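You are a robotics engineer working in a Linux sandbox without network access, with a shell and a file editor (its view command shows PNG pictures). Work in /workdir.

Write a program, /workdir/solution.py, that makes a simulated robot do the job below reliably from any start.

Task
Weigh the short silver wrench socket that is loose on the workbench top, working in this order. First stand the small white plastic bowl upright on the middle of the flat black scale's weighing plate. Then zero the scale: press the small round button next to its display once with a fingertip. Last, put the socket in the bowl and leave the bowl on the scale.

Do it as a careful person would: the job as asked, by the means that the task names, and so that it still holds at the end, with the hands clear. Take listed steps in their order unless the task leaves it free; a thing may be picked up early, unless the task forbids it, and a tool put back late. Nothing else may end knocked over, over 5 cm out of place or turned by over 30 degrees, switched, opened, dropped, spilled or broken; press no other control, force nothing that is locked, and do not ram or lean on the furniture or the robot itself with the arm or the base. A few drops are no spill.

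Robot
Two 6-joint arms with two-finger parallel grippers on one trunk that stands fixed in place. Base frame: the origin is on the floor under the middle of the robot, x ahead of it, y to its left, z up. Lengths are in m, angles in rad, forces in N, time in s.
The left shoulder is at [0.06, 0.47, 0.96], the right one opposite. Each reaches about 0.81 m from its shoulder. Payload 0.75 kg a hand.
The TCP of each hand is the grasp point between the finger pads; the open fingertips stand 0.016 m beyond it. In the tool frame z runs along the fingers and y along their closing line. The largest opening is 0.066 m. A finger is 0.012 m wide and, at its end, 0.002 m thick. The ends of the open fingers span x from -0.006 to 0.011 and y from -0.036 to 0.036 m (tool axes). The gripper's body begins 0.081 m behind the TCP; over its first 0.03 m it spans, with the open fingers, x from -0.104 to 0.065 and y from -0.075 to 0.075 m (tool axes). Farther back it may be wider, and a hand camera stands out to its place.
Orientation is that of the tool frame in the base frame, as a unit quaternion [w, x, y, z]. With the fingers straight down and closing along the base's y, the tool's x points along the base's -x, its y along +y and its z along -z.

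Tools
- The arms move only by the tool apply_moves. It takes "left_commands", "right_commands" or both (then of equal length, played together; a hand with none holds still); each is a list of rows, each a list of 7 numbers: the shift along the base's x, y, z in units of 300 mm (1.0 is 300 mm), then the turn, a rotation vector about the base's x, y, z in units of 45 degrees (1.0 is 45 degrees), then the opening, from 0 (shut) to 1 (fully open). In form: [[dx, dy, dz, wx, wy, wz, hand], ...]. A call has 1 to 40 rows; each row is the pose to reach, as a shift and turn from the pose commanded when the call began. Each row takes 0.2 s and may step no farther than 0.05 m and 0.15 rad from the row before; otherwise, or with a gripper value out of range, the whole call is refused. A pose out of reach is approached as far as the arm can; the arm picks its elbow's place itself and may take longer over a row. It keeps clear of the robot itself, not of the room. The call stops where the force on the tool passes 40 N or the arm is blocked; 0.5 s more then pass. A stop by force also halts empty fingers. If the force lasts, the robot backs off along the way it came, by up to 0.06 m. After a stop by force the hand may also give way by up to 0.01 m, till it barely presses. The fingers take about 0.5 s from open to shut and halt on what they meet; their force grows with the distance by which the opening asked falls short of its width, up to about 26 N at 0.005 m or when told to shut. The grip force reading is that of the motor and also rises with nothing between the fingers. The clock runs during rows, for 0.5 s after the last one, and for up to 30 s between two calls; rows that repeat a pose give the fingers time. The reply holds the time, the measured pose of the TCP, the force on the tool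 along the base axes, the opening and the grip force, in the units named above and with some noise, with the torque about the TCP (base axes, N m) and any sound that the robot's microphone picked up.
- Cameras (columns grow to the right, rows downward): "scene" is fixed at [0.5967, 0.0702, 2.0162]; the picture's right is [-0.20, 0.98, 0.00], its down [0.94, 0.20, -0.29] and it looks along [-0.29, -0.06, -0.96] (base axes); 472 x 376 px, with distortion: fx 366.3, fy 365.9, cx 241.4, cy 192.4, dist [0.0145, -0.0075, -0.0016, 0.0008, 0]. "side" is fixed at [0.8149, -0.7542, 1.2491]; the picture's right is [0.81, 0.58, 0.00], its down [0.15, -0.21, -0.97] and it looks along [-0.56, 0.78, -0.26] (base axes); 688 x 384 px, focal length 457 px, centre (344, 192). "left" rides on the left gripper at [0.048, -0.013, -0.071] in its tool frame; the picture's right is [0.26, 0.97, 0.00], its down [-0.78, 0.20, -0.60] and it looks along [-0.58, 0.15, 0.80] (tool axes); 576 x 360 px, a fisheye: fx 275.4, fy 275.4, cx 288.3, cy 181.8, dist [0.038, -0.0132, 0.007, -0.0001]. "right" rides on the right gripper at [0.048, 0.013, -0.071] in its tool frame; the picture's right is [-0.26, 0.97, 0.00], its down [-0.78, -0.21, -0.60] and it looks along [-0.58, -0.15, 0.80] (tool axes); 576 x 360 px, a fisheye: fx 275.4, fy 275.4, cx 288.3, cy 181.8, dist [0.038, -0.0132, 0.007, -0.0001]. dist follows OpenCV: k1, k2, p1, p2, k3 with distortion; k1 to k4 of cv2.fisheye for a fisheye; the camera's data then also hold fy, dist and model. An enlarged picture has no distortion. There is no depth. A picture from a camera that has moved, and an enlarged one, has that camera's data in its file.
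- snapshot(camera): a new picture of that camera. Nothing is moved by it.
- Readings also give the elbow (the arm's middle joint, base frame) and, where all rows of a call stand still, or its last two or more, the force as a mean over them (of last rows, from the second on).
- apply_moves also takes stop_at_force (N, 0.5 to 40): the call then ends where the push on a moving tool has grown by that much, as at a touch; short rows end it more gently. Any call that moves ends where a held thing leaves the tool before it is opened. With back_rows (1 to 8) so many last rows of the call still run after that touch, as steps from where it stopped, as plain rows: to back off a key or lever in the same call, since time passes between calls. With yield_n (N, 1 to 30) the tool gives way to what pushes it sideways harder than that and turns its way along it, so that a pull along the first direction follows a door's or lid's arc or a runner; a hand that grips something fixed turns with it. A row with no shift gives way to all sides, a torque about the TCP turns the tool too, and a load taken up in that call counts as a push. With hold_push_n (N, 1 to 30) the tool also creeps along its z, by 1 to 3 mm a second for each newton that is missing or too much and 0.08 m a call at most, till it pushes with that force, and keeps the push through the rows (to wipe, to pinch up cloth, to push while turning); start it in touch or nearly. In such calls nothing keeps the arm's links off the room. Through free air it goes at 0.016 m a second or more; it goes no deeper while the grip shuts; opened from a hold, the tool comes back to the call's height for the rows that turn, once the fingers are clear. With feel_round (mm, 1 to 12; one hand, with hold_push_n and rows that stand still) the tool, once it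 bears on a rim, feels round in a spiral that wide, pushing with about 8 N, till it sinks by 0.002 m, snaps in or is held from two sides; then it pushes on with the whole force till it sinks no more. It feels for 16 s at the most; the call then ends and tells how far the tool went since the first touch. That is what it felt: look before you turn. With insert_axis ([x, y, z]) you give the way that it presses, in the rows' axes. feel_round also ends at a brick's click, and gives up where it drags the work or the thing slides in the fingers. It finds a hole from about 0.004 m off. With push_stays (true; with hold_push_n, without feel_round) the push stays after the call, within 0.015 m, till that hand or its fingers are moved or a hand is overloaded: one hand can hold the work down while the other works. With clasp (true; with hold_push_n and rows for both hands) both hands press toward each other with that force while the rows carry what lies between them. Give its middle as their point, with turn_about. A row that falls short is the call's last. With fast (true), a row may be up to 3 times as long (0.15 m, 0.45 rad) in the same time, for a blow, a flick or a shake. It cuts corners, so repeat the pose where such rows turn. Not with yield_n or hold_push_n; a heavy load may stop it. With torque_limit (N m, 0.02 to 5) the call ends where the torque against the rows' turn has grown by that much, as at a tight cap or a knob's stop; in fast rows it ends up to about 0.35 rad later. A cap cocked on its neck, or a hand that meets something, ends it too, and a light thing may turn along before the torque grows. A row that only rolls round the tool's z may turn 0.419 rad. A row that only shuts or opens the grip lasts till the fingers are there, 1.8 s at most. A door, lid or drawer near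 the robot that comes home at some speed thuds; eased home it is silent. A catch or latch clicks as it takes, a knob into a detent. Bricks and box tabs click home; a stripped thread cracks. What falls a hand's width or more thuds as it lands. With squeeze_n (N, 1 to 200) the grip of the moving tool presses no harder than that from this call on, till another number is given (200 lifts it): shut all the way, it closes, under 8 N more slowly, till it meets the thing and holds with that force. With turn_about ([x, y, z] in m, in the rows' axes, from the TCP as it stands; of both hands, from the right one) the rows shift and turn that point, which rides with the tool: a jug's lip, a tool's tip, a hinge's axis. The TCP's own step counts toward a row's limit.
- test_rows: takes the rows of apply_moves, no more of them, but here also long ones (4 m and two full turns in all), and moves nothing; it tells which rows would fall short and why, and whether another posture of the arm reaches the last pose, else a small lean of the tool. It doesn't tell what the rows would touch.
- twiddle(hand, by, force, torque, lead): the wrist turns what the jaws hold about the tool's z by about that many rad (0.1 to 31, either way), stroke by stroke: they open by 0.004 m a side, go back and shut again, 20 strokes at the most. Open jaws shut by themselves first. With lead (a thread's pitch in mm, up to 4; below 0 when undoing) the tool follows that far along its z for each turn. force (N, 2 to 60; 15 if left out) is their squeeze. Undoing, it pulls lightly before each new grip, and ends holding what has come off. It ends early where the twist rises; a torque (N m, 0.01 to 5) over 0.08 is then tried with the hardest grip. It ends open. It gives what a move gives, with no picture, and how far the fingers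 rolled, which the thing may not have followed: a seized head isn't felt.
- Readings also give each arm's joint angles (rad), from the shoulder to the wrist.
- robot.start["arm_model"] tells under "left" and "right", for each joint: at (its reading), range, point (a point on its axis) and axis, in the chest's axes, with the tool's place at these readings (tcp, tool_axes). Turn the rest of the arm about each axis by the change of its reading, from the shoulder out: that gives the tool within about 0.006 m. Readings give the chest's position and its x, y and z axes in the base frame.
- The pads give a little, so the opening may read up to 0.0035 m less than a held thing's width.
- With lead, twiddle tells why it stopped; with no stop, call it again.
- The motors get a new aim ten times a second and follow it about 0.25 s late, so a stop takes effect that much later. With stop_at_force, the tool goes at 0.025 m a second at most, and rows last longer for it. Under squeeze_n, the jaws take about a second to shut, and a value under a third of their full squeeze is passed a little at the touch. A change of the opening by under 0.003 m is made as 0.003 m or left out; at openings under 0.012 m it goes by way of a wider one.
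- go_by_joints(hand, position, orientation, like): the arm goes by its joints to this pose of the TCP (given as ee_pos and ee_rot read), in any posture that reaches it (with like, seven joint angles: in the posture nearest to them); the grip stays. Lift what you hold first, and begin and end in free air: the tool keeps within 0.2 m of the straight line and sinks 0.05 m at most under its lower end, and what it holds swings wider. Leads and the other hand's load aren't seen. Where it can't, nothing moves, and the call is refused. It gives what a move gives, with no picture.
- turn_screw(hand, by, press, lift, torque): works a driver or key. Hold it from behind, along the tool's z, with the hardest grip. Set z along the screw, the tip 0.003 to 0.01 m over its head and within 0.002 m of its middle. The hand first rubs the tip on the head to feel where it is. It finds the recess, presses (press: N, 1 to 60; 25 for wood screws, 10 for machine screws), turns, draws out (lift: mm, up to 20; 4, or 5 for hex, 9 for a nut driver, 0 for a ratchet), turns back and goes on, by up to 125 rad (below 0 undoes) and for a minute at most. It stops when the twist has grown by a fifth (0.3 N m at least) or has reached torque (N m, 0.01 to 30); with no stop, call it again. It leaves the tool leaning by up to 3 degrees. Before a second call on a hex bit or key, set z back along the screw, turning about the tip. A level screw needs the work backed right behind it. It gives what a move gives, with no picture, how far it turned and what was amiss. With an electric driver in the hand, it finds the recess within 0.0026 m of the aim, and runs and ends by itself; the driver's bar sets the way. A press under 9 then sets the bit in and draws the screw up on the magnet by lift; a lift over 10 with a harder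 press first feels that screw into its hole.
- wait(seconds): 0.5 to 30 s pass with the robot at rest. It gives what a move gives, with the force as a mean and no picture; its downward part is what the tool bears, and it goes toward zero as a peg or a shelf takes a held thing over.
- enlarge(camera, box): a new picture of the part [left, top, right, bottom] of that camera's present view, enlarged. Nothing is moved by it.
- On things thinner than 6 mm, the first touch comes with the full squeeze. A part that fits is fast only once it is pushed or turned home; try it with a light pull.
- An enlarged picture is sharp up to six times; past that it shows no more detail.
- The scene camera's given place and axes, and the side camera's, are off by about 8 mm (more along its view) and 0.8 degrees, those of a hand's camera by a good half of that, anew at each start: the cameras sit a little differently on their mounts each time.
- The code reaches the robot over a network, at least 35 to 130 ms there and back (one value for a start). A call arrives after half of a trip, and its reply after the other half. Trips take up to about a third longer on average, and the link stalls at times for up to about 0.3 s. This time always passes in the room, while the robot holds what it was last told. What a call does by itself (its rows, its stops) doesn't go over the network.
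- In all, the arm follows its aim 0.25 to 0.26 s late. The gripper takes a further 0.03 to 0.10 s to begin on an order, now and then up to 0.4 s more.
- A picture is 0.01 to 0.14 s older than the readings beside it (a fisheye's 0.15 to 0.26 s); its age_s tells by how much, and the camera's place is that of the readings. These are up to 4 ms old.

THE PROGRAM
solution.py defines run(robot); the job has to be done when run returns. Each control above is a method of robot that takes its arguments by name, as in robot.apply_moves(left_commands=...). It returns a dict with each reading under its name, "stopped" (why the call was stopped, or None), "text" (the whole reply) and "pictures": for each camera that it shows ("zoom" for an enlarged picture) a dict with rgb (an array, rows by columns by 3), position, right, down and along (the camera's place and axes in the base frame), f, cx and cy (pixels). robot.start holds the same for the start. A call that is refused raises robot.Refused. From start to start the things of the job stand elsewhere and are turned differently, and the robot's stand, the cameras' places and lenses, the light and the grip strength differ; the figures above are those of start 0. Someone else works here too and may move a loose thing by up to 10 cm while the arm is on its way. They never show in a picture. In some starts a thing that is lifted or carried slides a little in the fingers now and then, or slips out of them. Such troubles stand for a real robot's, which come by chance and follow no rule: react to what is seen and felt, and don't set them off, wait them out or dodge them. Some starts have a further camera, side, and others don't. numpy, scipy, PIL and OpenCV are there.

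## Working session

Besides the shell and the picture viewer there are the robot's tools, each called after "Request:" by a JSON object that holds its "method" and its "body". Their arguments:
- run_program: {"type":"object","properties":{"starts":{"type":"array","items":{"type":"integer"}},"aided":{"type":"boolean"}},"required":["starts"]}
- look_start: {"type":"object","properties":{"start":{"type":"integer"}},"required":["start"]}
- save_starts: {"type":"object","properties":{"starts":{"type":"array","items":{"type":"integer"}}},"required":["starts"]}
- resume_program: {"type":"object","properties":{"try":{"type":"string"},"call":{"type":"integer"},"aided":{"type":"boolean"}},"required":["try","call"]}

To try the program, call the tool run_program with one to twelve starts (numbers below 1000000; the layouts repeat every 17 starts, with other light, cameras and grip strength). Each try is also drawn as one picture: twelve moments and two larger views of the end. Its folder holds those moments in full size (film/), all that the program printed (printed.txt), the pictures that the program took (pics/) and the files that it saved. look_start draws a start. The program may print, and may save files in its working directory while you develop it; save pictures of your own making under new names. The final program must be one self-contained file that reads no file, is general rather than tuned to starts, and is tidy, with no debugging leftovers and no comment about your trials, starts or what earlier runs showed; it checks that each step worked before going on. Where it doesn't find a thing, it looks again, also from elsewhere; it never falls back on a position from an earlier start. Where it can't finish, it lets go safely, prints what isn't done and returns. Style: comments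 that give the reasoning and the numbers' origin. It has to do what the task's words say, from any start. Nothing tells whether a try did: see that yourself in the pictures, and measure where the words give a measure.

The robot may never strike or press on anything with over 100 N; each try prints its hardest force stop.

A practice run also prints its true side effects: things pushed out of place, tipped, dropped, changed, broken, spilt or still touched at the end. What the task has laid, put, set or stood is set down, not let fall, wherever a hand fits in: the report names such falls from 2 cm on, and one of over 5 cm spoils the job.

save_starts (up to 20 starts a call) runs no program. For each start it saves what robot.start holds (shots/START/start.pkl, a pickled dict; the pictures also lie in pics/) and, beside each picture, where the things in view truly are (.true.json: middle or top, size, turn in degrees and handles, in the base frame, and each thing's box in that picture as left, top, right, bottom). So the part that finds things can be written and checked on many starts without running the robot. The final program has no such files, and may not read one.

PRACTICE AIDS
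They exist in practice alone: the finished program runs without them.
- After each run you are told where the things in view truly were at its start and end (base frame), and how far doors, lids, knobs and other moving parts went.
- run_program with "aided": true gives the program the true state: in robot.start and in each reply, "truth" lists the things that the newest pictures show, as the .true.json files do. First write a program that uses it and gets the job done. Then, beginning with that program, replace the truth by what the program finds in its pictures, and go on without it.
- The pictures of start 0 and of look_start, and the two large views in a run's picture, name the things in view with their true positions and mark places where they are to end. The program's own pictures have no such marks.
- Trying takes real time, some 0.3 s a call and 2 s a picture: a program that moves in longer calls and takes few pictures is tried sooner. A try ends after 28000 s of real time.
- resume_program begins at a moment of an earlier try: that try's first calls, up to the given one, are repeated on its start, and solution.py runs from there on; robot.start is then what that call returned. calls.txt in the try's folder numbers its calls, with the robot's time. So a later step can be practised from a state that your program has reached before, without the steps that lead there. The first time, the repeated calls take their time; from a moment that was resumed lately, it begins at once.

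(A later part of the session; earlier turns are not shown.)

```bash
cd /workdir/dev; cat p6_job.py
```

```text
# ----------------------------------------------------------------------------- the job

PINCH_DEPTH = 0.018     # of the fingertips under the rim: half of the pads' length
CENTRED = 0.010         # the plate leaves 27 mm round the bowl's foot; a third of that is the middle
HAND_ERROR = 0.02       # the scene camera and a hand seldom disagree by more about a place
LONGEST_FALL = 0.046    # 5 cm are too much, and the hand's height may be 4 mm off
STEPS = ("standing the bowl on the scale", "zeroing the scale", "putting the socket in the bowl")


def pinch(around, along, sign):
    """A hand's pose in the bowl's frame when it pinches the wall at the bearing `around`,
    leaning by `along` in the rim's direction, with its camera to one side or the other."""
    out, forward, _ = rot_z(around).T
    up_wall = np.sin(WALL_LEAN) * out + np.cos(WALL_LEAN) * UP
    closing = sign * np.cross(forward, up_wall)
    fingers = np.sin(along) * forward - np.cos(along) * up_wall
    R = np.column_stack([np.cross(closing, fingers), closing, fingers])
    return Pose((RIM - 0.0015) * out - PINCH_DEPTH * up_wall - R @ TIP, R)


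def backed(pose, by):
    return pose.shifted(-by * pose.R[:, 2])


def cheapest(options, what=None):
    """Of (cost, ...) options, the cheapest. With `what`, having none is a trouble."""
    best = min(options, key=lambda option: option[0], default=None)
    if best is None and what:
        raise Trouble(f"no hand can {what}")
    return best


class Job:
    def __init__(self, robot):
        self.room = Room(robot)
        self.hands = self.room.hands
        self.socket = None          # where it was last seen, once the third step has begun
        self.doubted = []           # things that were thought to have been moved
        self.carries = self.presses_made = self.steps_done = 0
        self.read_zero = None       # the display as the hand saw it after its press

    # ---- looking

    def survey(self):
        for hand in self.hands:
            hand.opening = FULL_OPENING
            for outward in (0.0, -0.4, 0.4):    # other backgrounds for the dark fingers
                if hand.mount_match < 0.85:
                    hand.park(outward)
                    hand.calibrate(hand.picture())
            hand.park()
        self.room.scale = self.find(SCALES, None)
        self.room.map_caddy()

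    def find(self, kinds, guess):
        """From above; then with the arms swung out of the way; then with the hands' cameras."""
        thing = self.room.find(kinds, guess)
        if thing is None:
            for hand in self.hands:
                hand.park(0.6)
            thing = self.room.find(kinds, guess)
            for hand in self.hands:
                hand.park()
        for hand in self.hands:
            thing = thing or self.sweep(hand, kinds)
        if thing is None:
            raise Trouble(f"the {kinds[0].name} is not to be seen")
        return thing

    def sweep(self, hand, kinds):
        """Leaning by 30 degrees, a hand's camera looks straight down at half a metre of bench."""
        room, thing = self.room, None
        for heading in -np.sign(hand.shoulder[1]) * degrees(5, 55, 25):
            spot = hand.shoulder + 0.5 * rot_z(heading)[:, 0]
            hand.travel(Pose([*spot[:2], room.bench + CADDY_HANDLE + 0.05], leaning(heading, 0.5)))
            view = room.cover_bowl(hand.view(), kinds[0], 0.04)
            thing = surest(locate(kinds, view, place, 0.015, tilt=0.06)
                           for place in room.likely(view, kinds[0], spot, (0.2, 0.2)))
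            if thing is not None and thing.score > 0.75:    # nothing else vouches for it here
                thing = room.stood(thing, view)
                break
            thing = None
        hand.park()
        return thing

    def moved(self, known, suspect=False):
        """Whether someone has moved a thing; `suspect` decides where the scene camera cannot.
        A thing that was doubted before and then found at the same place again is trusted."""
        moved = self.room.moved(known)
        if not (suspect if moved is None else moved) or any(
                old.kind is known.kind and flat(old.p - known.p) < MOVED / 2 for old in self.doubted):
            return False
        self.doubted.append(known)
        return True

    def confirm(self, known, suspect=False):
        if self.moved(known, suspect):
            raise Trouble(f"the {known.kind.name} has been moved")

    def sight(self, hand, kinds, known, half, wary=False):
        """Looks at a thing with the hand's camera and corrects the hand by it. At the end of a
        long way (`wary`) a thing that someone has moved must not be taken for the hand's error."""
        view = self.room.cover_bowl(hand.view(), kinds[0], 0.04)
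        seen = locate(kinds, view, known, half, tilt=0.06, depth=0.4 * half)
        if seen is None:
            raise Trouble(f"the {kinds[0].name} is not where it was")
        if wary:
            self.confirm(known, flat(seen.p - known.p) > HAND_ERROR)
        return hand.adjust(seen, known), view

    def in_hand(self, hand, kind, held):
        """How the thing lies in the fingers now: it may have slid. They hide most of the bowl."""
        view = hand.view()
        hand.check_load()
        seen = kind.locate(view, hand.pose @ held, 0.015, tilt=0.08, depth=0.008, seen=kind.seen / 2)
        if seen is not None:
            held = hand.pose.inverse() @ seen
        hand.load = held.at(kind.points)
        return held

    def lift(self, hand, thing, widths):
        """Shuts the fingers, raises the thing by 3 cm and returns its pose in the hand."""
        hand.grip(0.0)
        if not widths[0] < hand.width < widths[1]:
            raise Trouble(f"the fingers missed the {thing.kind.name}")
        held = hand.pose.inverse() @ thing
        hand.load, hand.origin = held.at(thing.kind.points), hand.pose
        hand.rise(0.03, 0.008)
        return self.in_hand(hand, thing.kind, held)

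    def set_down(self, hand, held, place, opening):
        """Sets a held thing upright on a place, aiming low by the hand's 2 mm of error."""
        R = hand.pose.R @ held.R
        leave = Pose(place - 0.002 * UP, align(R[:, 2], UP) @ R) @ held.inverse()
        hand.move(hand.above(leave, 0.015), 0.008)
        hand.move(leave, 0.004)
        hand.release(opening)

    # ---- first step: the bowl onto the plate

    def bowl_stands(self):
        """A bowl that is filled, or that won't come nearer, is not lifted again for a trifle."""
        room = self.room
        room.bowl = self.find(BOWLS, room.bowl)         # first, as it may hide much of the scale
        room.scale = self.find(SCALES, room.scale)
        room.bowl = room.stood(room.bowl, room.whole)
        within = CENTRED if self.socket is None and self.carries < 3 else 1.5 * CENTRED
        return flat(room.bowl.p - room.scale.at(PLATE)) < within

    def on_plate(self, hand, bowl, grasp, bend=0.35):
        """How short of the plate's middle a hand must stay with this grasp, and the bowl's pose
        there, turned with the arm; or None. The other hand can then make up the rest. Up to 5 cm
        short, the bowl stands safely and keeps off the button."""
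        p = self.room.scale.at(PLATE) + BOWL_HEIGHT * UP
        heading = bearing(p - hand.shoulder)
        R = rot_z(heading - bearing(bowl.p - hand.shoulder)) @ align(bowl.R[:, 2], UP) @ bowl.R
        for short in np.arange(0, 0.051, 0.005):
            stand = Thing(p - short * rot_z(heading)[:, 0], R, BOWL)
            if hand.reaches(stand @ grasp, bend):
                return short, stand
        return None

    def pinches(self, hand, bowl, like=None):
        """Upright fingers hold best, the camera sees most from the high side, and a centimetre
        short of the middle counts as much as 20 degrees of lean."""
        points = hand_points(hand.side, 0.05)
        for way in itertools.product(degrees(0, 345, 15), degrees(-40, 40, 10), (-1, 1)):
            grasp = pinch(*way)
            take = bowl @ grasp
            end = (hand.reaches(take) and hand.reaches(backed(take, 0.08), 0.2)
                   and self.on_plate(hand, bowl, grasp))
            if end and end[0] < 0.036:
                leave = end[1] @ grasp
                if min(self.room.gap(pose.at(points)).min() for pose in (take, leave)) > 0.006:
                    yield (3 * abs(way[1]) - take.R[2, 0] + hand.strain(take) + hand.strain(leave)
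                           + 100 * end[0] + (10 * take.distance(like) if like else 0)), hand, take

    def carry_bowl(self):
        room, bowl, what = self.room, self.room.bowl, "carry the bowl to the plate"
        _, hand, take = cheapest((way for hand in self.hands for way in self.pinches(hand, bowl)), what)
        hand.travel(backed(take, 0.08))
        bowl = room.bowl = self.sight(hand, BOWLS, bowl, 0.05, wary=True)[0]
        _, hand, take = cheapest(self.pinches(hand, bowl, take), what)
        hand.opening = 0.055
        hand.move(backed(take, 0.04))
        self.sight(hand, BOWLS, bowl, 0.02)
        hand.move(take, 0.008)
        hand.settle(take, 0.004)
        room.bowl = self.read_zero = None
        held = self.lift(hand, Thing(bowl.p, bowl.R, BOWL), (EMPTY, 0.009))

        def stand():
            end = self.on_plate(hand, hand.pose @ held, held.inverse(), 0.2)
            if end is None:
                raise Trouble(f"the plate is out of the {hand.side} hand's reach")
            return end[1]

        for _ in range(3):
            hand.travel(hand.above(stand() @ held.inverse(), 0.03), 0.025)
            held = self.in_hand(hand, BOWL, held)
            if not self.moved(room.scale):
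                break
            hand.travel(hand.above(hand.origin, 0.05), 0.025)       # out of the camera's way
            room.scale = room.find(SCALES, room.scale) or room.scale
        else:
            raise Trouble("the scale does not stay in its place")
        # The scale is placed by the scene camera; seen by it too, the bowl shares its error.
        hanging = hand.pose @ held
        seen = room.check([BOWL], hanging, 2 * HAND_ERROR)
        if seen is not None:
            hand.shift = hand.shift + room.whole.at_height(seen.p, hanging.p[2]) - hanging.p
        bowl = stand()
        self.set_down(hand, held, bowl.p, 0.045)
        room.bowl, self.carries = bowl, self.carries + 1
        hand.rise(0.055)
        hand.opening = FULL_OPENING
        hand.park()

    # ---- second step: the button

    def display_zero(self):
        return shows_zero(self.room.view(self.room.scale.at(DISPLAY), 0.05), self.room.scale)

    def zeroed(self):
        """The button is pressed again only where a camera reads a weight and none reads zero."""
        readings = [self.read_zero, self.display_zero()] if self.presses_made else [False]
        return True in readings or False not in readings

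    def presses(self, hand):
        scale = self.room.scale
        button = scale.at(BUTTON)
        heading, points = bearing(button - hand.shoulder), hand_points(hand.side, 0.0)
        for lean, turn in itertools.product(degrees(5, 45, 5), degrees(-180, 165, 15)):
            # With no turn the camera looks along the display's edge and reads it.
            R = leaning(heading, lean, heading - bearing(scale.R[:, 0]) + turn)
            press = Pose(button - R @ TIP, R)
            if (hand.reaches(hand.above(press, 0.03)) and hand.reaches(press)
                    and self.room.gap(press.at(points[points[:, 2] < -0.01])).min() > 0.012):
                yield 2 * lean + abs(turn) + hand.strain(press), hand, press

    def press_button(self):
        """The bowl is checked up to the last moment: the zero is worth nothing without it."""
        scale, bowl = self.room.scale, self.room.bowl
        if self.presses_made == 4:
            raise Trouble("the button does not zero the scale")
        _, hand, press = cheapest(itertools.chain(*map(self.presses, self.hands)), "reach the button")
        hand.opening = 0.0
        hand.travel(hand.above(press, 0.06))
        self.confirm(bowl)
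        self.sight(hand, SCALES, scale, 0.05, wary=True)
        hand.move(press.shifted(0.025 * UP))
        _, view = self.sight(hand, SCALES, scale, 0.015)
        self.confirm(bowl)
        if not (self.presses_made and shows_zero(view, scale)):
            # The button travels 2 mm and the aim may be 3 mm off. The arm's give turns what is left
            # into 1 to 2 N a millimetre; at long reach the button's spring needs 7 mm of that.
            depth = 0.015 if self.presses_made else 0.012
            self.presses_made += 1
            hand.move(press.shifted(-depth * UP), 0.004)
            hand.move(press.shifted(0.03 * UP), 0.008)
            _, view = self.sight(hand, SCALES, scale, 0.015)
        self.read_zero = shows_zero(view, scale)
        hand.rise(0.04)
        hand.opening = FULL_OPENING
        hand.park()

    # ---- third step: the socket into the bowl

    def grasps(self, hand, socket, overlap):
        """The fingers close level and reach down the socket's sides by `overlap`."""
        heading, points = bearing(socket.p - hand.shoulder), hand_points(hand.side, 0.05)
        for lean, swing in itertools.product(degrees(5, 45, 5), degrees(-90, 90, 10)):
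            R = leaning(heading + swing, lean)
            take = Pose(socket.p - (overlap - 0.002) * UP - R @ (TIP - [0, 0, 0.002]), R)
            # A lying socket is taken square: by its sides or by its ends.
            askew = abs(np.sin(2 * (heading + swing - bearing(socket.R[:, 0])))) * (socket.kind is LYING)
            if askew < 0.6 and hand.reaches(take):
                gap = self.room.gap(take.at(points))
                if gap.min() > 0.002 and gap[points[:, 2] < -0.01].min() > 0.008:
                    yield 2 * abs(lean - 0.25) + abs(swing) + 4 * askew + hand.strain(take), take

    def drops(self, hand, load):
        """Ways to hold the socket in the bowl. The farther the bowl, the more the hand must
        lean to reach it, and the sooner it meets the rim: the rest of the way is a fall."""
        bowl = self.room.bowl
        heading, points = bearing(bowl.p - hand.shoulder), hand_points(hand.side, 0.032)
        floor = bowl.at([0, 0, BOWL_FLOOR - BOWL_HEIGHT])
        for lean, ahead in itertools.product(degrees(10, 46, 2), np.arange(0, 0.021, 0.005)):
            R = leaning(heading, lean)
            turned = load @ R.T
            foot = np.r_[turned.mean(axis=0)[:2], turned[:, 2].min()]
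            for fall in np.arange(0, LONGEST_FALL + 0.001, 0.002):
                pose = Pose(floor + ahead * rot_z(heading)[:, 0] + fall * UP - foot, R)
                if not hand.reaches(pose, 0.22):
                    break
                gap = self.room.gap(pose.at(points)).min()
                if gap > 0.004:
                    tilt = np.ptp(turned[:, 2]) - SOCKET_HEIGHT
                    yield (fall + 0.5 * max(0.0, 0.01 - gap) + 0.05 * ahead + 0.1 * tilt
                           + 0.002 * hand.strain(pose)), pose
                    if gap > 0.01:
                        break

    def ways(self, hand, socket):
        """A deep grip holds best, a shallow one reaches farthest into the bowl. A lying socket
        must be taken below its axis. The costs are in metres of fall."""
        for overlap in (0.019,) if socket.kind is LYING else (0.016, 0.012, 0.009):
            grasp = cheapest(self.grasps(hand, socket, overlap))
            if grasp is not None:
                drop = cheapest(self.drops(hand, grasp[1].local(socket.at(socket.kind.points))))
                yield (drop[0] if drop else 0.1) + 0.001 * grasp[0] - 0.4 * overlap, hand, overlap

    def relay(self, socket, cost, other):
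        """A bare spot beside the scale from which the other hand, being nearer to the bowl,
        would set the socket down at least a centimetre lower; or None. The chrome shows best
        on a dark ground, which is worth up to 10 cm more of reach."""
        room = self.room
        if cost < 0.005:
            return None
        view, spots = room.view(), []
        # Abreast of the scale's middle part there is sure to be bench, not floor.
        for x, y, side in itertools.product(np.arange(-0.05, 0.07, 0.01), np.arange(0.15, 0.25, 0.01), (-1, 1)):
            p = room.scale.p + [x, side * y, socket.kind.height - SCALE_HEIGHT]
            rgb, seen, _ = view.plane(Pose(p - socket.kind.height * UP), (0.018, 0.018), 0.002)
            far = max(flat(p - hand.shoulder) for hand in self.hands)
            if seen.all() and far < 0.71:   # farther off, a hand must lean by over 40 degrees
                tone = np.log(rgb + 15)
                spots.append((far + 0.1 * flat(p - socket.p) + 0.1 * tone.mean()
                              + 0.5 * tone.std(axis=(0, 1)).max(), p))
        if not spots:
            return None
        spot = Thing(cheapest(spots)[1], socket.R, socket.kind)
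        onward = cheapest(self.ways(other, spot))
        return spot if onward and onward[0] < cost - 0.01 else None

    def carry_socket(self):
        room, what = self.room, "reach the socket"
        socket = self.socket = self.find(SOCKETS, self.socket)
        room.before = room.before or room.view()
        cost, hand, overlap = cheapest((way for hand in self.hands for way in self.ways(hand, socket)), what)
        spot = self.relay(socket, cost, next(other for other in self.hands if other is not hand))
        overlap = max(overlap, 0.014) if spot else overlap
        _, take = cheapest(self.grasps(hand, socket, overlap), what)
        hand.travel(hand.above(backed(take, 0.04), 0.04))
        socket, _ = self.sight(hand, SOCKETS, socket, 0.04, wary=True)
        _, take = cheapest(self.grasps(hand, socket, 0.019 if socket.kind is LYING else overlap), what)
        hand.move(hand.above(backed(take, 0.02), 0.015))
        self.sight(hand, [socket.kind], socket, 0.015)
        hand.opening = 0.05
        hand.move(take, 0.006)
        hand.settle(take, 0.0025)
        held = self.lift(hand, socket, (0.018, 0.036))

        if spot:
            turn = rot_z(bearing(spot.p - hand.shoulder) - bearing(socket.p - hand.shoulder))
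            spot = self.socket = Thing(spot.p, turn @ socket.R, socket.kind)
            hand.travel(hand.above(spot @ held.inverse(), 0.03), 0.025)
            self.set_down(hand, self.in_hand(hand, socket.kind, held), spot.p, hand.width + 0.015)
        else:
            _, leave = cheapest(self.drops(hand, hand.load), "reach into the bowl")
            depth = room.bowl.p[2] - leave.at(hand.load)[:, 2].min()
            hand.travel(hand.above(leave, depth + 0.018), 0.03)
            self.sight(hand, BOWLS, room.bowl, 0.04, wary=True)
            self.in_hand(hand, socket.kind, held)
            _, leave = cheapest(self.drops(hand, hand.load), "reach into the bowl")
            hand.move(hand.above(leave, 0.018), 0.008)
            hand.move(leave, 0.004)
            hand.release(hand.width + 0.006)
        hand.rise(0.09, 0.01)
        hand.opening = FULL_OPENING
        hand.park()

    # ---- keeping order

    def next_step(self):
        """What a fresh look tells is to be done next; None when the job is done."""
        self.steps_done = 0
        if self.room.scale is None:
            return self.survey
        if not self.bowl_stands():
            return self.carry_bowl
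        self.steps_done = 1
        if self.socket is None and not self.zeroed():
            return self.press_button
        self.steps_done = 2
        if self.socket is None or not self.room.bowl_filled() or self.display_zero():
            return self.carry_socket
        return None

    def retire(self):
        """Sets down what a hand still holds where it was taken, and clears the hands away."""
        for hand in self.hands:
            try:
                if hand.origin is not None and hand.width > EMPTY:
                    hand.rise(0.02)
                    hand.travel(hand.above(hand.origin, 0.02))
                    hand.move(hand.origin, 0.005)
            except Trouble as trouble:
                print(f"While setting down: {trouble}.")
            if hand.origin is not None:
                hand.release(hand.width + 0.012)
            if hand.pose.p[2] < self.room.bench + 0.13:
                hand.rise(0.07)
            hand.opening = FULL_OPENING
            hand.park()


def run(robot):
    job, troubles = Job(robot), []      # those since the last step that went through
    for _ in range(24):     # five rounds if all goes well, and one or two for each mishap
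        try:
            if troubles:
                job.retire()
            step = job.next_step()
            if step is None:
                print("Done: the socket is in the bowl, on the scale that was zeroed with that bowl.")
                return
            step()
            troubles.clear()
        except (Trouble, robot.Refused) as error:
            print(f"Trouble: {error}.")
            troubles.append(str(error))
            if troubles.count(str(error)) == 6:     # so often, it is no mishap
                break
    with contextlib.suppress(Trouble, robot.Refused):
        job.retire()
    print(f"Not done: {', '.join(STEPS[job.steps_done:])}.")
```

```bash
cd /workdir/dev; cat p5_room.py; cat p4_things.py
```

```text
# ----------------------------------------------------------------------------- the room

# Where things are looked for: the part of a standing-height bench that the arms can reach.
REACHABLE, REACHABLE_HALF = np.array([0.55, 0.0, 0.9]), (0.3, 0.65)
CADDY_WALL, CADDY_HANDLE = 0.11, 0.19   # heights of the red tool caddy, the one tall neighbour
EMPTY = 0.0006                          # shut fingers read 0; on the bowl's wall, 1.5 to 5 mm
MOVED = 0.008                           # two looks at a thing that stays agree within 3 mm
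CLUTTER = 0.035                         # hammers, pliers and the socket are lower than this


class Room:
    """Where things are, as the scene camera has it. Its frame is the frame of the survey."""

    def __init__(self, robot):
        self.robot = robot
        self.hands = [Hand(robot, side, self) for side in ("left", "right")]
        self.whole = View(robot.start["pictures"]["scene"])
        self.scale = self.bowl = self.caddy = self.before = None
        self.bench = REACHABLE[2]

    def view(self, about=None, half=None):
        """A new picture from above: all of it, or enlarged to `half` metres round a point."""
        if about is None:
            view = self.whole = View(self.robot.snapshot(camera="scene")["pictures"]["scene"])
        else:
            limit = np.array(self.whole.rgb.shape[1::-1])
            size = min(2 * half * self.whole.pixels_per_metre(about), limit.min())
            corner = np.clip(self.whole.project(about) - size / 2, 0, limit - size)
            box = [int(v) for v in (*corner, *(corner + size))]
            view = View(self.robot.enlarge(camera="scene", box=box)["pictures"]["zoom"])
        for hand in self.hands:
            hand.hide(view)
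        return view

    def top(self, kind, point):
        """How high the top of such a thing is when it stands there."""
        raised = (kind is not SCALE and self.scale is not None
                  and np.all(np.abs(self.scale.local(point)[:2]) < SCALE_HALF))
        return self.bench + kind.height + SCALE_HEIGHT * (0.5 if kind is PROPPED else raised)

    def stood(self, thing, view):
        """Size tells distance to a few per cent only, so a thing is slid along the line of
        sight until it stands on what is under it. The bench is where the scale was first seen."""
        if self.scale is None:
            self.bench = thing.p[2] - SCALE_HEIGHT
        p = view.at_height(thing.p, self.top(thing.kind, thing.p))
        return Thing(p, rot_z(bearing(thing.R[:, 0])), thing.kind, thing.score)

    def cover_bowl(self, view, kind, margin=0.005):
        """Marks what the bowl hides in a picture in which something else is looked for."""
        if self.bowl is not None and kind not in BOWLS:
            view.cover(self.bowl.at(BOWL_POINTS), margin)
        return view

    def check(self, kinds, guess, half):
        """A close look for a thing round a guess."""
        view = self.cover_bowl(self.view(guess.p, kinds[0].radius + half + 0.02), kinds[0])
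        return locate(kinds, view, guess, half)

    def moved(self, thing):
        """Whether a thing has left its place; None where an arm hides too much of that."""
        kind = thing.kind
        view = self.cover_bowl(self.view(thing.p, kind.radius + 0.04), kind)
        seen = kind.locate(view, thing, 0.02, seen=0.2)
        if seen is not None:
            return flat(self.stood(seen, view).p - thing.p) > MOVED
        outline = thing.at(kind.model(thing.local(view.camera.p)).points)
        return view.sees(outline).mean() > 0.27 or None

    def likely(self, view, kind, middle, half):
        """The places of a stretch of the bench that look most like a thing."""
        turns, sizes = (spins(0, 350, 10), (0.94, 1.0, 1.06)) if kind is SCALE else (UNTURNED, (1.0,))
        return search(view, kind.model, Pose([*middle[:2], self.bench + kind.height]), half,
                      np.clip(kind.radius / 20, 0.002, 0.006), UP, turns, sizes, 4)

    def changes(self, view):
        """The places where the bench looks most unlike it did in the picture `before`."""
        frame = Pose([*REACHABLE[:2], self.bench + SOCKET_HEIGHT])
        now, seen, points = view.plane(frame, REACHABLE_HALF, 0.004)
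        then, was_seen, _ = self.before.plane(frame, REACHABLE_HALF, 0.004)
        change = np.log((now + 15) / (then + 15))
        change -= cv2.GaussianBlur(change, (0, 0), 5)       # the arms' shadows are broad
        change = cv2.GaussianBlur((change ** 2).sum(axis=2) * (seen & was_seen), (0, 0), 2.5)
        return [Pose(points[i, j]) for i, j in summits(change, 11, 4)]

    def find(self, kinds, guess):
        """Looks where the thing was, where something has changed, and all over the bench.
        A lying socket is a mere rectangle, so it counts only where something has changed."""
        distinct = [kind for kind in kinds if kind is not LYING]
        thing = guess and self.check(distinct, guess, 0.03)
        if thing is None:
            view = self.cover_bowl(self.view(), kinds[0])
            if LYING in kinds and self.before is not None:
                thing = surest(self.check(kinds, place, 0.02) for place in self.changes(view))
            thing = thing or convincing(self.check(distinct, place, 0.015)
                                        for place in self.likely(view, kinds[0], REACHABLE, REACHABLE_HALF))
        return thing and self.stood(thing, self.whole)

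    def bowl_filled(self):
        """The empty bowl's floor is blank; the socket's gleams and hole are anything but."""
        floor = Pose(self.bowl.at([0, 0, BOWL_FLOOR + SOCKET_RADIUS - BOWL_HEIGHT]))
        rgb, seen, points = self.view(self.bowl.p, 0.09).plane(floor, (0.04, 0.04), 0.001)
        through = self.whole.at_height(points, self.bowl.p[2]) - self.bowl.p
        seen &= np.linalg.norm(through, axis=2) < RIM - 0.007       # not behind the rim
        seen &= np.linalg.norm(points - floor.p, axis=2) < 0.036
        slope = np.hypot(*np.gradient(cv2.GaussianBlur(np.log(rgb.mean(axis=2) + 15), (0, 0), 0.7)))
        return np.sum(slope[seen] > 0.12) > 40

    def map_caddy(self):
        """The caddy's footprint is what looks red both at bench height and at its wall's top."""
        view, red, anywhere = self.view(), True, False
        for height in (0.0, CADDY_WALL):
            rgb, seen, points = view.plane(Pose([*REACHABLE[:2], self.bench + height]), (0.5, 0.8), 0.005)
            r, g, b = np.moveaxis(rgb, 2, 0)
            here = seen & (r > 1.8 * g + 15) & (g - b < 0.2 * (r - b))     # redder than any wood
            here = ndimage.binary_fill_holes(ndimage.binary_closing(here, iterations=3))
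            red, anywhere = red & (here | ~seen), anywhere | here
        parts, count = ndimage.label(ndimage.binary_opening(red & anywhere, iterations=4))
        if count:
            cells = points[parts == 1 + np.argmax(np.bincount(parts.ravel())[1:])][:, :2]
            self.caddy = ConvexHull(cells).equations

    def gap(self, points, clutter=0.0):
        """How far each point is from the bench, the scale, the caddy and the standing bowl.
        On the way (with `clutter`, a height) the bowl counts as solid and 2 cm broader."""
        height = points[..., 2] - self.bench
        gap = height - clutter
        if self.scale is not None:
            p = self.scale.local(points)
            gap = np.minimum(gap, np.maximum((np.abs(p[..., :2]) - SCALE_HALF).max(-1), p[..., 2]))
        if self.caddy is not None:
            outside = (points[..., :2] @ self.caddy[:, :2].T + self.caddy[:, 2]).max(-1)
            gap = np.minimum(gap, np.maximum(outside, height - CADDY_WALL))
            gap = np.minimum(gap, np.maximum(outside + 0.07, height - CADDY_HANDLE))
        if self.bowl is not None:
            p = self.bowl.local(points)
            solid = np.maximum(np.hypot(p[..., 0], p[..., 1]) - RIM - 0.02, p[..., 2])
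            gap = np.minimum(gap, solid if clutter else wall_gap(p))
        return gap


def wall_gap(points):
    """The distance of points in the bowl's frame from its wall, which is 3 mm thick."""
    p = np.stack([np.hypot(points[..., 0], points[..., 1]) - RIM + 0.0015, points[..., 2]], -1)
    wall = np.array([FOOT - RIM, -BOWL_HEIGHT])
    along = np.clip(p @ wall / (wall @ wall), 0, 1)
    return np.linalg.norm(p - along[..., None] * wall, axis=-1) - 0.0015


class Hand(Arm):
    """An arm with its camera, its shape and what it holds."""

    def __init__(self, robot, side, room):
        super().__init__(robot, side)
        self.room = room
        self.mount = None               # the camera in the tool frame
        self.mount_match = 0.0          # how well the fingers' outlines bear that out
        self.load = np.empty((0, 3))    # points of the held thing in the tool frame
        self.origin = None              # where that was gripped
        self.calibrate(robot.start["pictures"][side])

    def points(self, width=None):
        width = max(self.width, self.opening) if width is None else width
        return np.vstack([hand_points(self.side, width), self.load])

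    def hide(self, view):
        """Marks what this arm hides from the scene camera."""
        tool, q = self.pose, self.inverse(self.read)
        points = hand_points(self.side, self.width)
        for part in (points[:, 0] > -0.04, (points[:, 0] < -0.03) & (points[:, 2] < -0.08)):
            view.cover(tool.at(points[part]))
        base = self.shoulder + self.shift
        elbow = base + self.upper * (rot_z(q[0]) @ rot_y(-q[1]))[:, 0]
        links = [base, elbow, base + self.wrist(tool), tool.at([0, 0, -0.12])]
        ball = 0.04 * unit(list(itertools.product((-1, 1), repeat=3)))
        for a, b in zip(links, links[1:]):
            view.cover(np.vstack([a + ball, b + ball]))

    def picture(self):
        self.take(self.robot.wait(seconds=0.5))     # the picture lags the arm by a quarter second
        return self.robot.snapshot(camera=self.side)["pictures"][self.side]

    def calibrate(self, picture):
        """The camera sits up to a centimetre off its given place; the open fingers show where."""
        given = self.read.inverse() @ View.given(picture)
        view, model, tool = View(picture, given), finger_model(self.width), Pose([0, 0, 0])
        guesses = search(view, model, tool, (0.014, 0.014), 0.0007, sizes=np.linspace(0.86, 1.14, 8))
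        fit = max((Fit(view, model, guess, 0.002, 0.0004, (0.005, 0.008), tool) for guess in guesses),
                  key=lambda fit: fit.score)
        if fit.match >= self.mount_match:
            self.mount, self.mount_match = fit.pose.inverse() @ given, fit.match

    def view(self):
        picture = self.picture()
        view = View(picture, self.pose @ self.mount)
        for sign in (-1, 1):
            corners = self.pose.at(finger_corners(FINGER, self.width, sign))
            for section in zip(corners, corners[1:]):
                view.cover(np.vstack(section), 0.02)
        return view

    def adjust(self, seen, known):
        """Takes the difference between a thing as this hand saw it and as it is known to stand
        for the hand's own error, and returns the thing. The scale tells the hand's whole turn,
        the bowl its tilt; but 8 degrees are more than a hand is off by, so then the bowl leans."""
        tool, turn, p, R = self.pose.p, np.eye(3), known.p, known.R
        if seen.kind is SCALE:
            turn = known.R @ seen.R.T
        elif seen.kind in SOCKETS:
            R = rot_z(bearing(seen.R[:, 0]))
        elif angle(seen.R[:, 2], known.R[:, 2]) < np.radians(8):
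            turn = align(seen.R[:, 2], known.R[:, 2])
        else:
            p, R = self.room.whole.at_height(p, self.room.top(PROPPED, p)), seen.R
        self.skew = turn @ self.skew
        self.shift = self.shift + p - (tool + turn @ (seen.p - tool))
        return Thing(p, R, seen.kind)

    def follow(self, path):
        super().follow(path)
        self.check_load()

    def check_load(self):
        if len(self.load) and self.width < EMPTY:
            raise Trouble(f"the {self.side} hand has lost what it held")

    def release(self, opening):
        self.load, self.origin = np.empty((0, 3)), None
        self.grip(min(opening, FULL_OPENING))

    def travel(self, goal, step=0.035):
        """To a pose by the joints' direct way, lifted only as far as it takes to keep 3 cm clear of
        everything, so that a load which slips has no long fall. Near the ends it keeps what
        clearance they have."""
        points, clutter = self.points(), 0.02 if len(self.load) else CLUTTER
        direct = [self.to_true(self.forward(q)) for q in np.linspace(self.aim, self.joints(goal), 25)]

        def gap(pose):
            return self.room.gap(pose.at(points), clutter).min()

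        levels, ends = [], [(end.p, gap(end)) for end in (direct[0], goal)]
        for pose in direct:
            wanted = min(0.03, *(clear + 0.4 * flat(pose.p - p) for p, clear in ends))
            blocked = [lift for lift in np.arange(0, 0.25, 0.005)
                       if gap(self.above(pose, lift)) < wanted - 0.003]
            levels.append(pose.p[2] + max(blocked, default=-0.005) + 0.005)
        gone = np.cumsum([0] + [a.distance(b) for a, b in zip(direct, direct[1:])])
        levels = np.max(levels - 1.2 * np.abs(gone[:, None] - gone), axis=1)    # no steeper than 50 degrees
        self.glide([*(self.above(pose, level - pose.p[2]) for pose, level in zip(direct, levels)), goal], step)

    def park(self, outward=0.0):
        """High up in front of its own shoulder, out of the scene camera's way."""
        heading = outward * np.sign(self.shoulder[1])
        goal = self.to_true(Pose(self.shoulder + rot_z(heading) @ [0.2, 0, 0.2], leaning(heading, 0)))
        if self.pose.distance(goal) > 0.03:
            self.travel(goal)
        if not self.anchored:
            self.anchor(goal)

# ----------------------------------------------------------------------------- the things
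# Sizes in metres, measured in enlarged pictures.

# The scale's frame: middle of its top, x from the display toward the weighing plate.
SCALE_HALF, SCALE_CORNER, SCALE_HEIGHT = np.array([0.11, 0.085]), 0.016, 0.018
DISPLAY, DISPLAY_HALF = np.array([-0.086, 0.0, 0.0005]), np.array([0.012, 0.030])
BUTTON = np.array([-0.086, -0.0545, 0.003])
PLATE = np.array([0.018, 0.0, 0.0])     # the middle of what the display's strip leaves free
# The bowl's and the socket's frames: middle of the top, z up.
RIM, FOOT, BOWL_HEIGHT, BOWL_FLOOR = 0.065, 0.043, 0.076, 0.004
WALL_LEAN = np.arctan2(RIM - FOOT, BOWL_HEIGHT)
SOCKET_RADIUS, SOCKET_HEIGHT, HEXAGON = 0.013, 0.028, 0.0099

ANY = (0, 0, 0)
DARKER = (-0.33, -0.34, -0.33)
LESS_BLUE = (0, 0, -1)      # wood, the red caddy and the black plate all have little blue
WARMER = (1, 0, -0.7)        # wood beside the plate, but not the gleam on the plate's bevel


def scale_outline():
    x, y = SCALE_HALF
    c, d = SCALE_CORNER, 0.293 * SCALE_CORNER
    sides = [strokes([a, b], 0.011, closed=False) for a, b in (
        ([x, c - y, 0], [x, y - c, 0]), ([x - c, y, 0], [c - x, y, 0]),
        ([-x, y - c, 0], [-x, c - y, 0]), ([c - x, -y, 0], [x - c, -y, 0]))]
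    signs = np.array([[1, 1, 0], [-1, 1, 0], [-1, -1, 0], [1, -1, 0]])
    sides.append((signs * [x - d, y - d, 0], np.cross(UP, signs)))
    outline = np.vstack([s[0] for s in sides]) - 0.002 * UP, np.vstack([s[1] for s in sides])
    display = strokes(DISPLAY + signs * [*DISPLAY_HALF, 0], 0.005)
    return Edges((*outline, WARMER), (*display, DARKER))


SCALE_EDGES = scale_outline()


def scale_model(eye):
    return SCALE_EDGES


def bowl_model(eye):
    """The rim and, where the camera sees the wall from outside, the wall's outline."""
    rim, along = circle(RIM, 0, 72)
    limit = (RIM + eye[2] * np.tan(WALL_LEAN)) / max(flat(eye), 1e-6)
    outside = unit(rim) @ unit([eye[0], eye[1], 0]) > limit
    parts = [(rim[~outside], along[~outside], LESS_BLUE)]
    if outside.sum() > 3:
        parts.append((rim[outside], along[outside], ANY))
        for sign in (-1, 1):
            side = rot_z(bearing(eye) + sign * np.arccos(np.clip(limit, -1, 1)))[:, 0]
            ends = [RIM * side, FOOT * side - BOWL_HEIGHT * UP]
            parts.append((*strokes(ends[::-sign], 0.009, closed=False), LESS_BLUE))
    return Edges(*parts)


def socket_model(eye):
    """The top face as a bright ring; its hexagon is near enough to a circle."""
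    return Edges((*circle(SOCKET_RADIUS, 0, 24), DARKER),
                 (*circle(0.91 * HEXAGON, 0, 18), np.negative(DARKER)))


def lying_model(eye):
    """The socket on its side, its axis along x. Chrome mirrors the bench, so only the band
    that mirrors the room shows: about 50 degrees to each side of the mid-way to the eye."""
    middle = 0.5 * np.arctan2(eye[1], eye[2] + SOCKET_RADIUS)

    def skin(x, a):
        return np.column_stack(np.broadcast_arrays(
            x, SOCKET_RADIUS * np.sin(middle + a), SOCKET_RADIUS * (np.cos(middle + a) - 1)))

    a, x = np.radians(np.linspace(-45, 45, 12)), 0.4 * SOCKET_HEIGHT * np.linspace(-1, 1, 7)
    ends = [(skin(end, a), skin(end, a + 0.01) - skin(end, a), ANY)
            for end in (-SOCKET_HEIGHT / 2, SOCKET_HEIGHT / 2)]
    sides = [(skin(x, side), np.tile([1, 0, 0], (len(x), 1)), ANY) for side in np.radians([-52, 52])]
    return Edges(*ends, *sides)


BOWL_POINTS = np.vstack([circle(RIM, 0, 24)[0], circle(FOOT, -BOWL_HEIGHT, 24)[0]])
SOCKET_POINTS = np.vstack([circle(SOCKET_RADIUS, z, 12)[0] for z in (0, -SOCKET_HEIGHT)])
LYING_POINTS = (SOCKET_POINTS + SOCKET_HEIGHT / 2 * UP) @ rot_y(np.pi / 2).T - SOCKET_RADIUS * UP
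SCALE_POINTS = np.vstack([SCALE_EDGES.points, SCALE_EDGES.points * [1, 1, 0] - SCALE_HEIGHT * UP])


class Thing(Pose):
    """A thing's pose, with the way it stands and how well that fitted the picture."""

    def __init__(self, p, R, kind, score=0.0):
        super().__init__(p, R)
        self.kind, self.score = kind, score


class Kind:
    """A thing to look for, standing in one way: its model, points of its body, how closely its
    outline is known (m), and what shares of that must be in view and must lie on edges."""

    def __init__(self, name, model, points, tolerance, seen, match, turns=UNTURNED):
        self.name, self.model, self.points, self.turns = name, model, points, turns
        self.lean = np.hypot(*turns[:, :2].T).max()
        self.tolerance, self.seen, self.match = tolerance, seen, match
        self.radius, self.height = np.hypot(*points[:, :2].T).max(), -points[:, 2].min()

    def locate(self, view, guess, half, tilt=0.02, depth=0.02, seen=None):
        """The best fit within `half` of a guess, whose tilt (rad) and height (m) may be off
        by about so much; None where nothing fits."""
        share = depth / np.linalg.norm(guess.p - view.camera.p)
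        sizes = 1 + share * np.linspace(-1, 1, 2 * int(share / 0.04 + 0.5) + 1) if share > 0.02 else [1]
        cell = max(1.5 * self.tolerance, 0.8 / view.pixels_per_metre(guess.p), half / 90)
        spread = max(depth, 0.01), tilt + 0.3 * self.lean
        fits = [Fit(view, self.model, pose, 5 * self.tolerance, self.tolerance, spread)
                for pose in search(view, self.model, guess, (half, half), cell, UP, self.turns, sizes)]
        return surest(Thing(fit.pose.p, fit.pose.R, self, fit.score) for fit in fits
                      if fit.match >= self.match and fit.seen >= (seen or self.seen))


def surest(things):
    return max(filter(None, things), default=None, key=lambda thing: thing.score - thing.kind.match)


def convincing(things):
    """Where nothing tells the place beforehand, a part of some other thing's outline may fit
    by chance. So a fit has to be well above the mark, or else the best of all and well in view."""
    fair = []
    for thing in filter(None, things):
        if thing.score > thing.kind.match + 0.15:
            return thing
        if thing.score > 0.8 * thing.kind.match:
            fair.append(thing)
    return surest(fair)


def locate(kinds, *where, **doubts):
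    """Tries the ways that a thing may stand, the likeliest first."""
    return next(filter(None, (kind.locate(*where, **doubts) for kind in kinds)), None)


SCALE = Kind("scale", scale_model, SCALE_POINTS, 0.0012, 0.35, 0.75, spins(-3, 3, 3))
BOWL = Kind("bowl", bowl_model, BOWL_POINTS, 0.0015, 0.3, 0.75)
# With its foot caught on the scale's edge, a bowl leans by 12 to 23 degrees.
PROPPED = Kind("bowl", bowl_model, BOWL_POINTS, 0.0015, 0.3, 0.75, circle(0.3, 0, 8)[0])
# The ring mirrors the wooden ceiling, so on wood only a good half of its edges show.
SOCKET = Kind("socket", socket_model, SOCKET_POINTS, 0.0006, 0.6, 0.5)
LYING = Kind("socket", lying_model, LYING_POINTS, 0.0007, 0.6, 0.65, spins(-90, 80, 10))
SCALES, BOWLS, SOCKETS = (SCALE,), (BOWL, PROPPED), (SOCKET, LYING)


def shows_zero(view, scale):
    """Whether the display reads "0 g"; None where it cannot be read."""
    rgb, seen, _ = view.plane(Pose(scale.at(DISPLAY), scale.R), DISPLAY_HALF - 0.0015, 0.0004)
    grey = rgb.mean(axis=2)
    ink = grey < 0.5 * (np.percentile(grey, 75) + np.percentile(grey, 2))
    columns, count = ndimage.label(ink.sum(axis=0) >= 4)
    if not seen.all() or not 0.05 < ink.mean() < 0.45 or count < 2:
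        return None
    digits = ink[:, np.argmax(columns == 2):]      # the "g" comes first, seen from the right
    rows, columns = (np.flatnonzero(digits.sum(axis=k) >= 3) for k in (1, 0))
    if len(rows) == 0 or len(columns) == 0:
        return None
    digits = digits[rows[0]:rows[-1] + 1, columns[0]:columns[-1] + 1]
    height, width = digits.shape
    # A lone nought is narrower than high, with a hollow through most of its height.
    hollow = not digits[height // 4:height - height // 4, width // 2].any()
    return bool(0.5 * height < width < 0.9 * height and hollow)


# The hand in its tool frame. A finger's sections from its end back: z, least and most x,
# and how far its inner and outer face stand out from the opening.
FINGER = np.array([[0.016, -0.0012, 0.0083, 0.0, 0.003], [-0.02, -0.0139, 0.0161, 0.0033, 0.0173],
                   [-0.033, -0.023, 0.021, 0.005, 0.025], [-0.043, -0.027, 0.030, 0.006, 0.028],
                   [-0.052, -0.029, 0.030, 0.007, 0.030], [-0.058, -0.021, 0.021, 0.007, 0.030],
                   [-0.074, -0.021, 0.021, 0.007, 0.030]])
TIP = np.array([0.0035, 0.0, 0.016])    # the middle of the shut fingers' end


def finger_corners(sections, width, sign):
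    return np.array([[[x, sign * (width / 2 + y), z] for x in (least, most) for y in (inner, outer)]
                     for z, least, most, inner, outer in sections])


def finger_model(width):
    """The ends of the open fingers as the hand's camera sees them."""
    parts = []
    for sign in (-1, 1):
        corners = finger_corners(FINGER[:2], width, sign)
        for line in (corners[:, 3], corners[:, 0], corners[0, [0, 2]]):
            parts.append((*strokes(line, 0.0016, closed=False), ANY))
    edges = Edges(*parts)
    return lambda eye: edges


def hand_points(side, width):
    """Points 4 mm apart on those edges of a hand that can meet something first."""
    camera = 0.015 if side == "right" else -0.015
    wires = [finger_corners(FINGER, width, sign)[:, k] for sign in (-1, 1) for k in (1, 3)]
    wires += [[[x, -0.078, z], [x, 0.078, z]] for x in (-0.019, 0, 0.019) for z in (-0.074, -0.102)]
    wires += [[[x, -0.03, -0.098], [x, 0.03, -0.098]] for x in (-0.036, 0.036)]
    wires += [[[0.02, y, -0.084], [0.046, y, -0.081], [0.057, y, -0.071], [0.068, y, -0.083]]
              for y in (camera - 0.008, camera + 0.008)]        # the hand's camera
    wires += [[[-0.037, y, -0.118], [-0.06, y, -0.12], [-0.105, y, -0.099], [-0.115, y, -0.122]]
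              for y in (-0.028, 0, 0.028)]                      # the box on the back of the hand
    return np.vstack([np.vstack([wire, strokes(wire, 0.004, closed=False)[0]]) for wire in wires])
```

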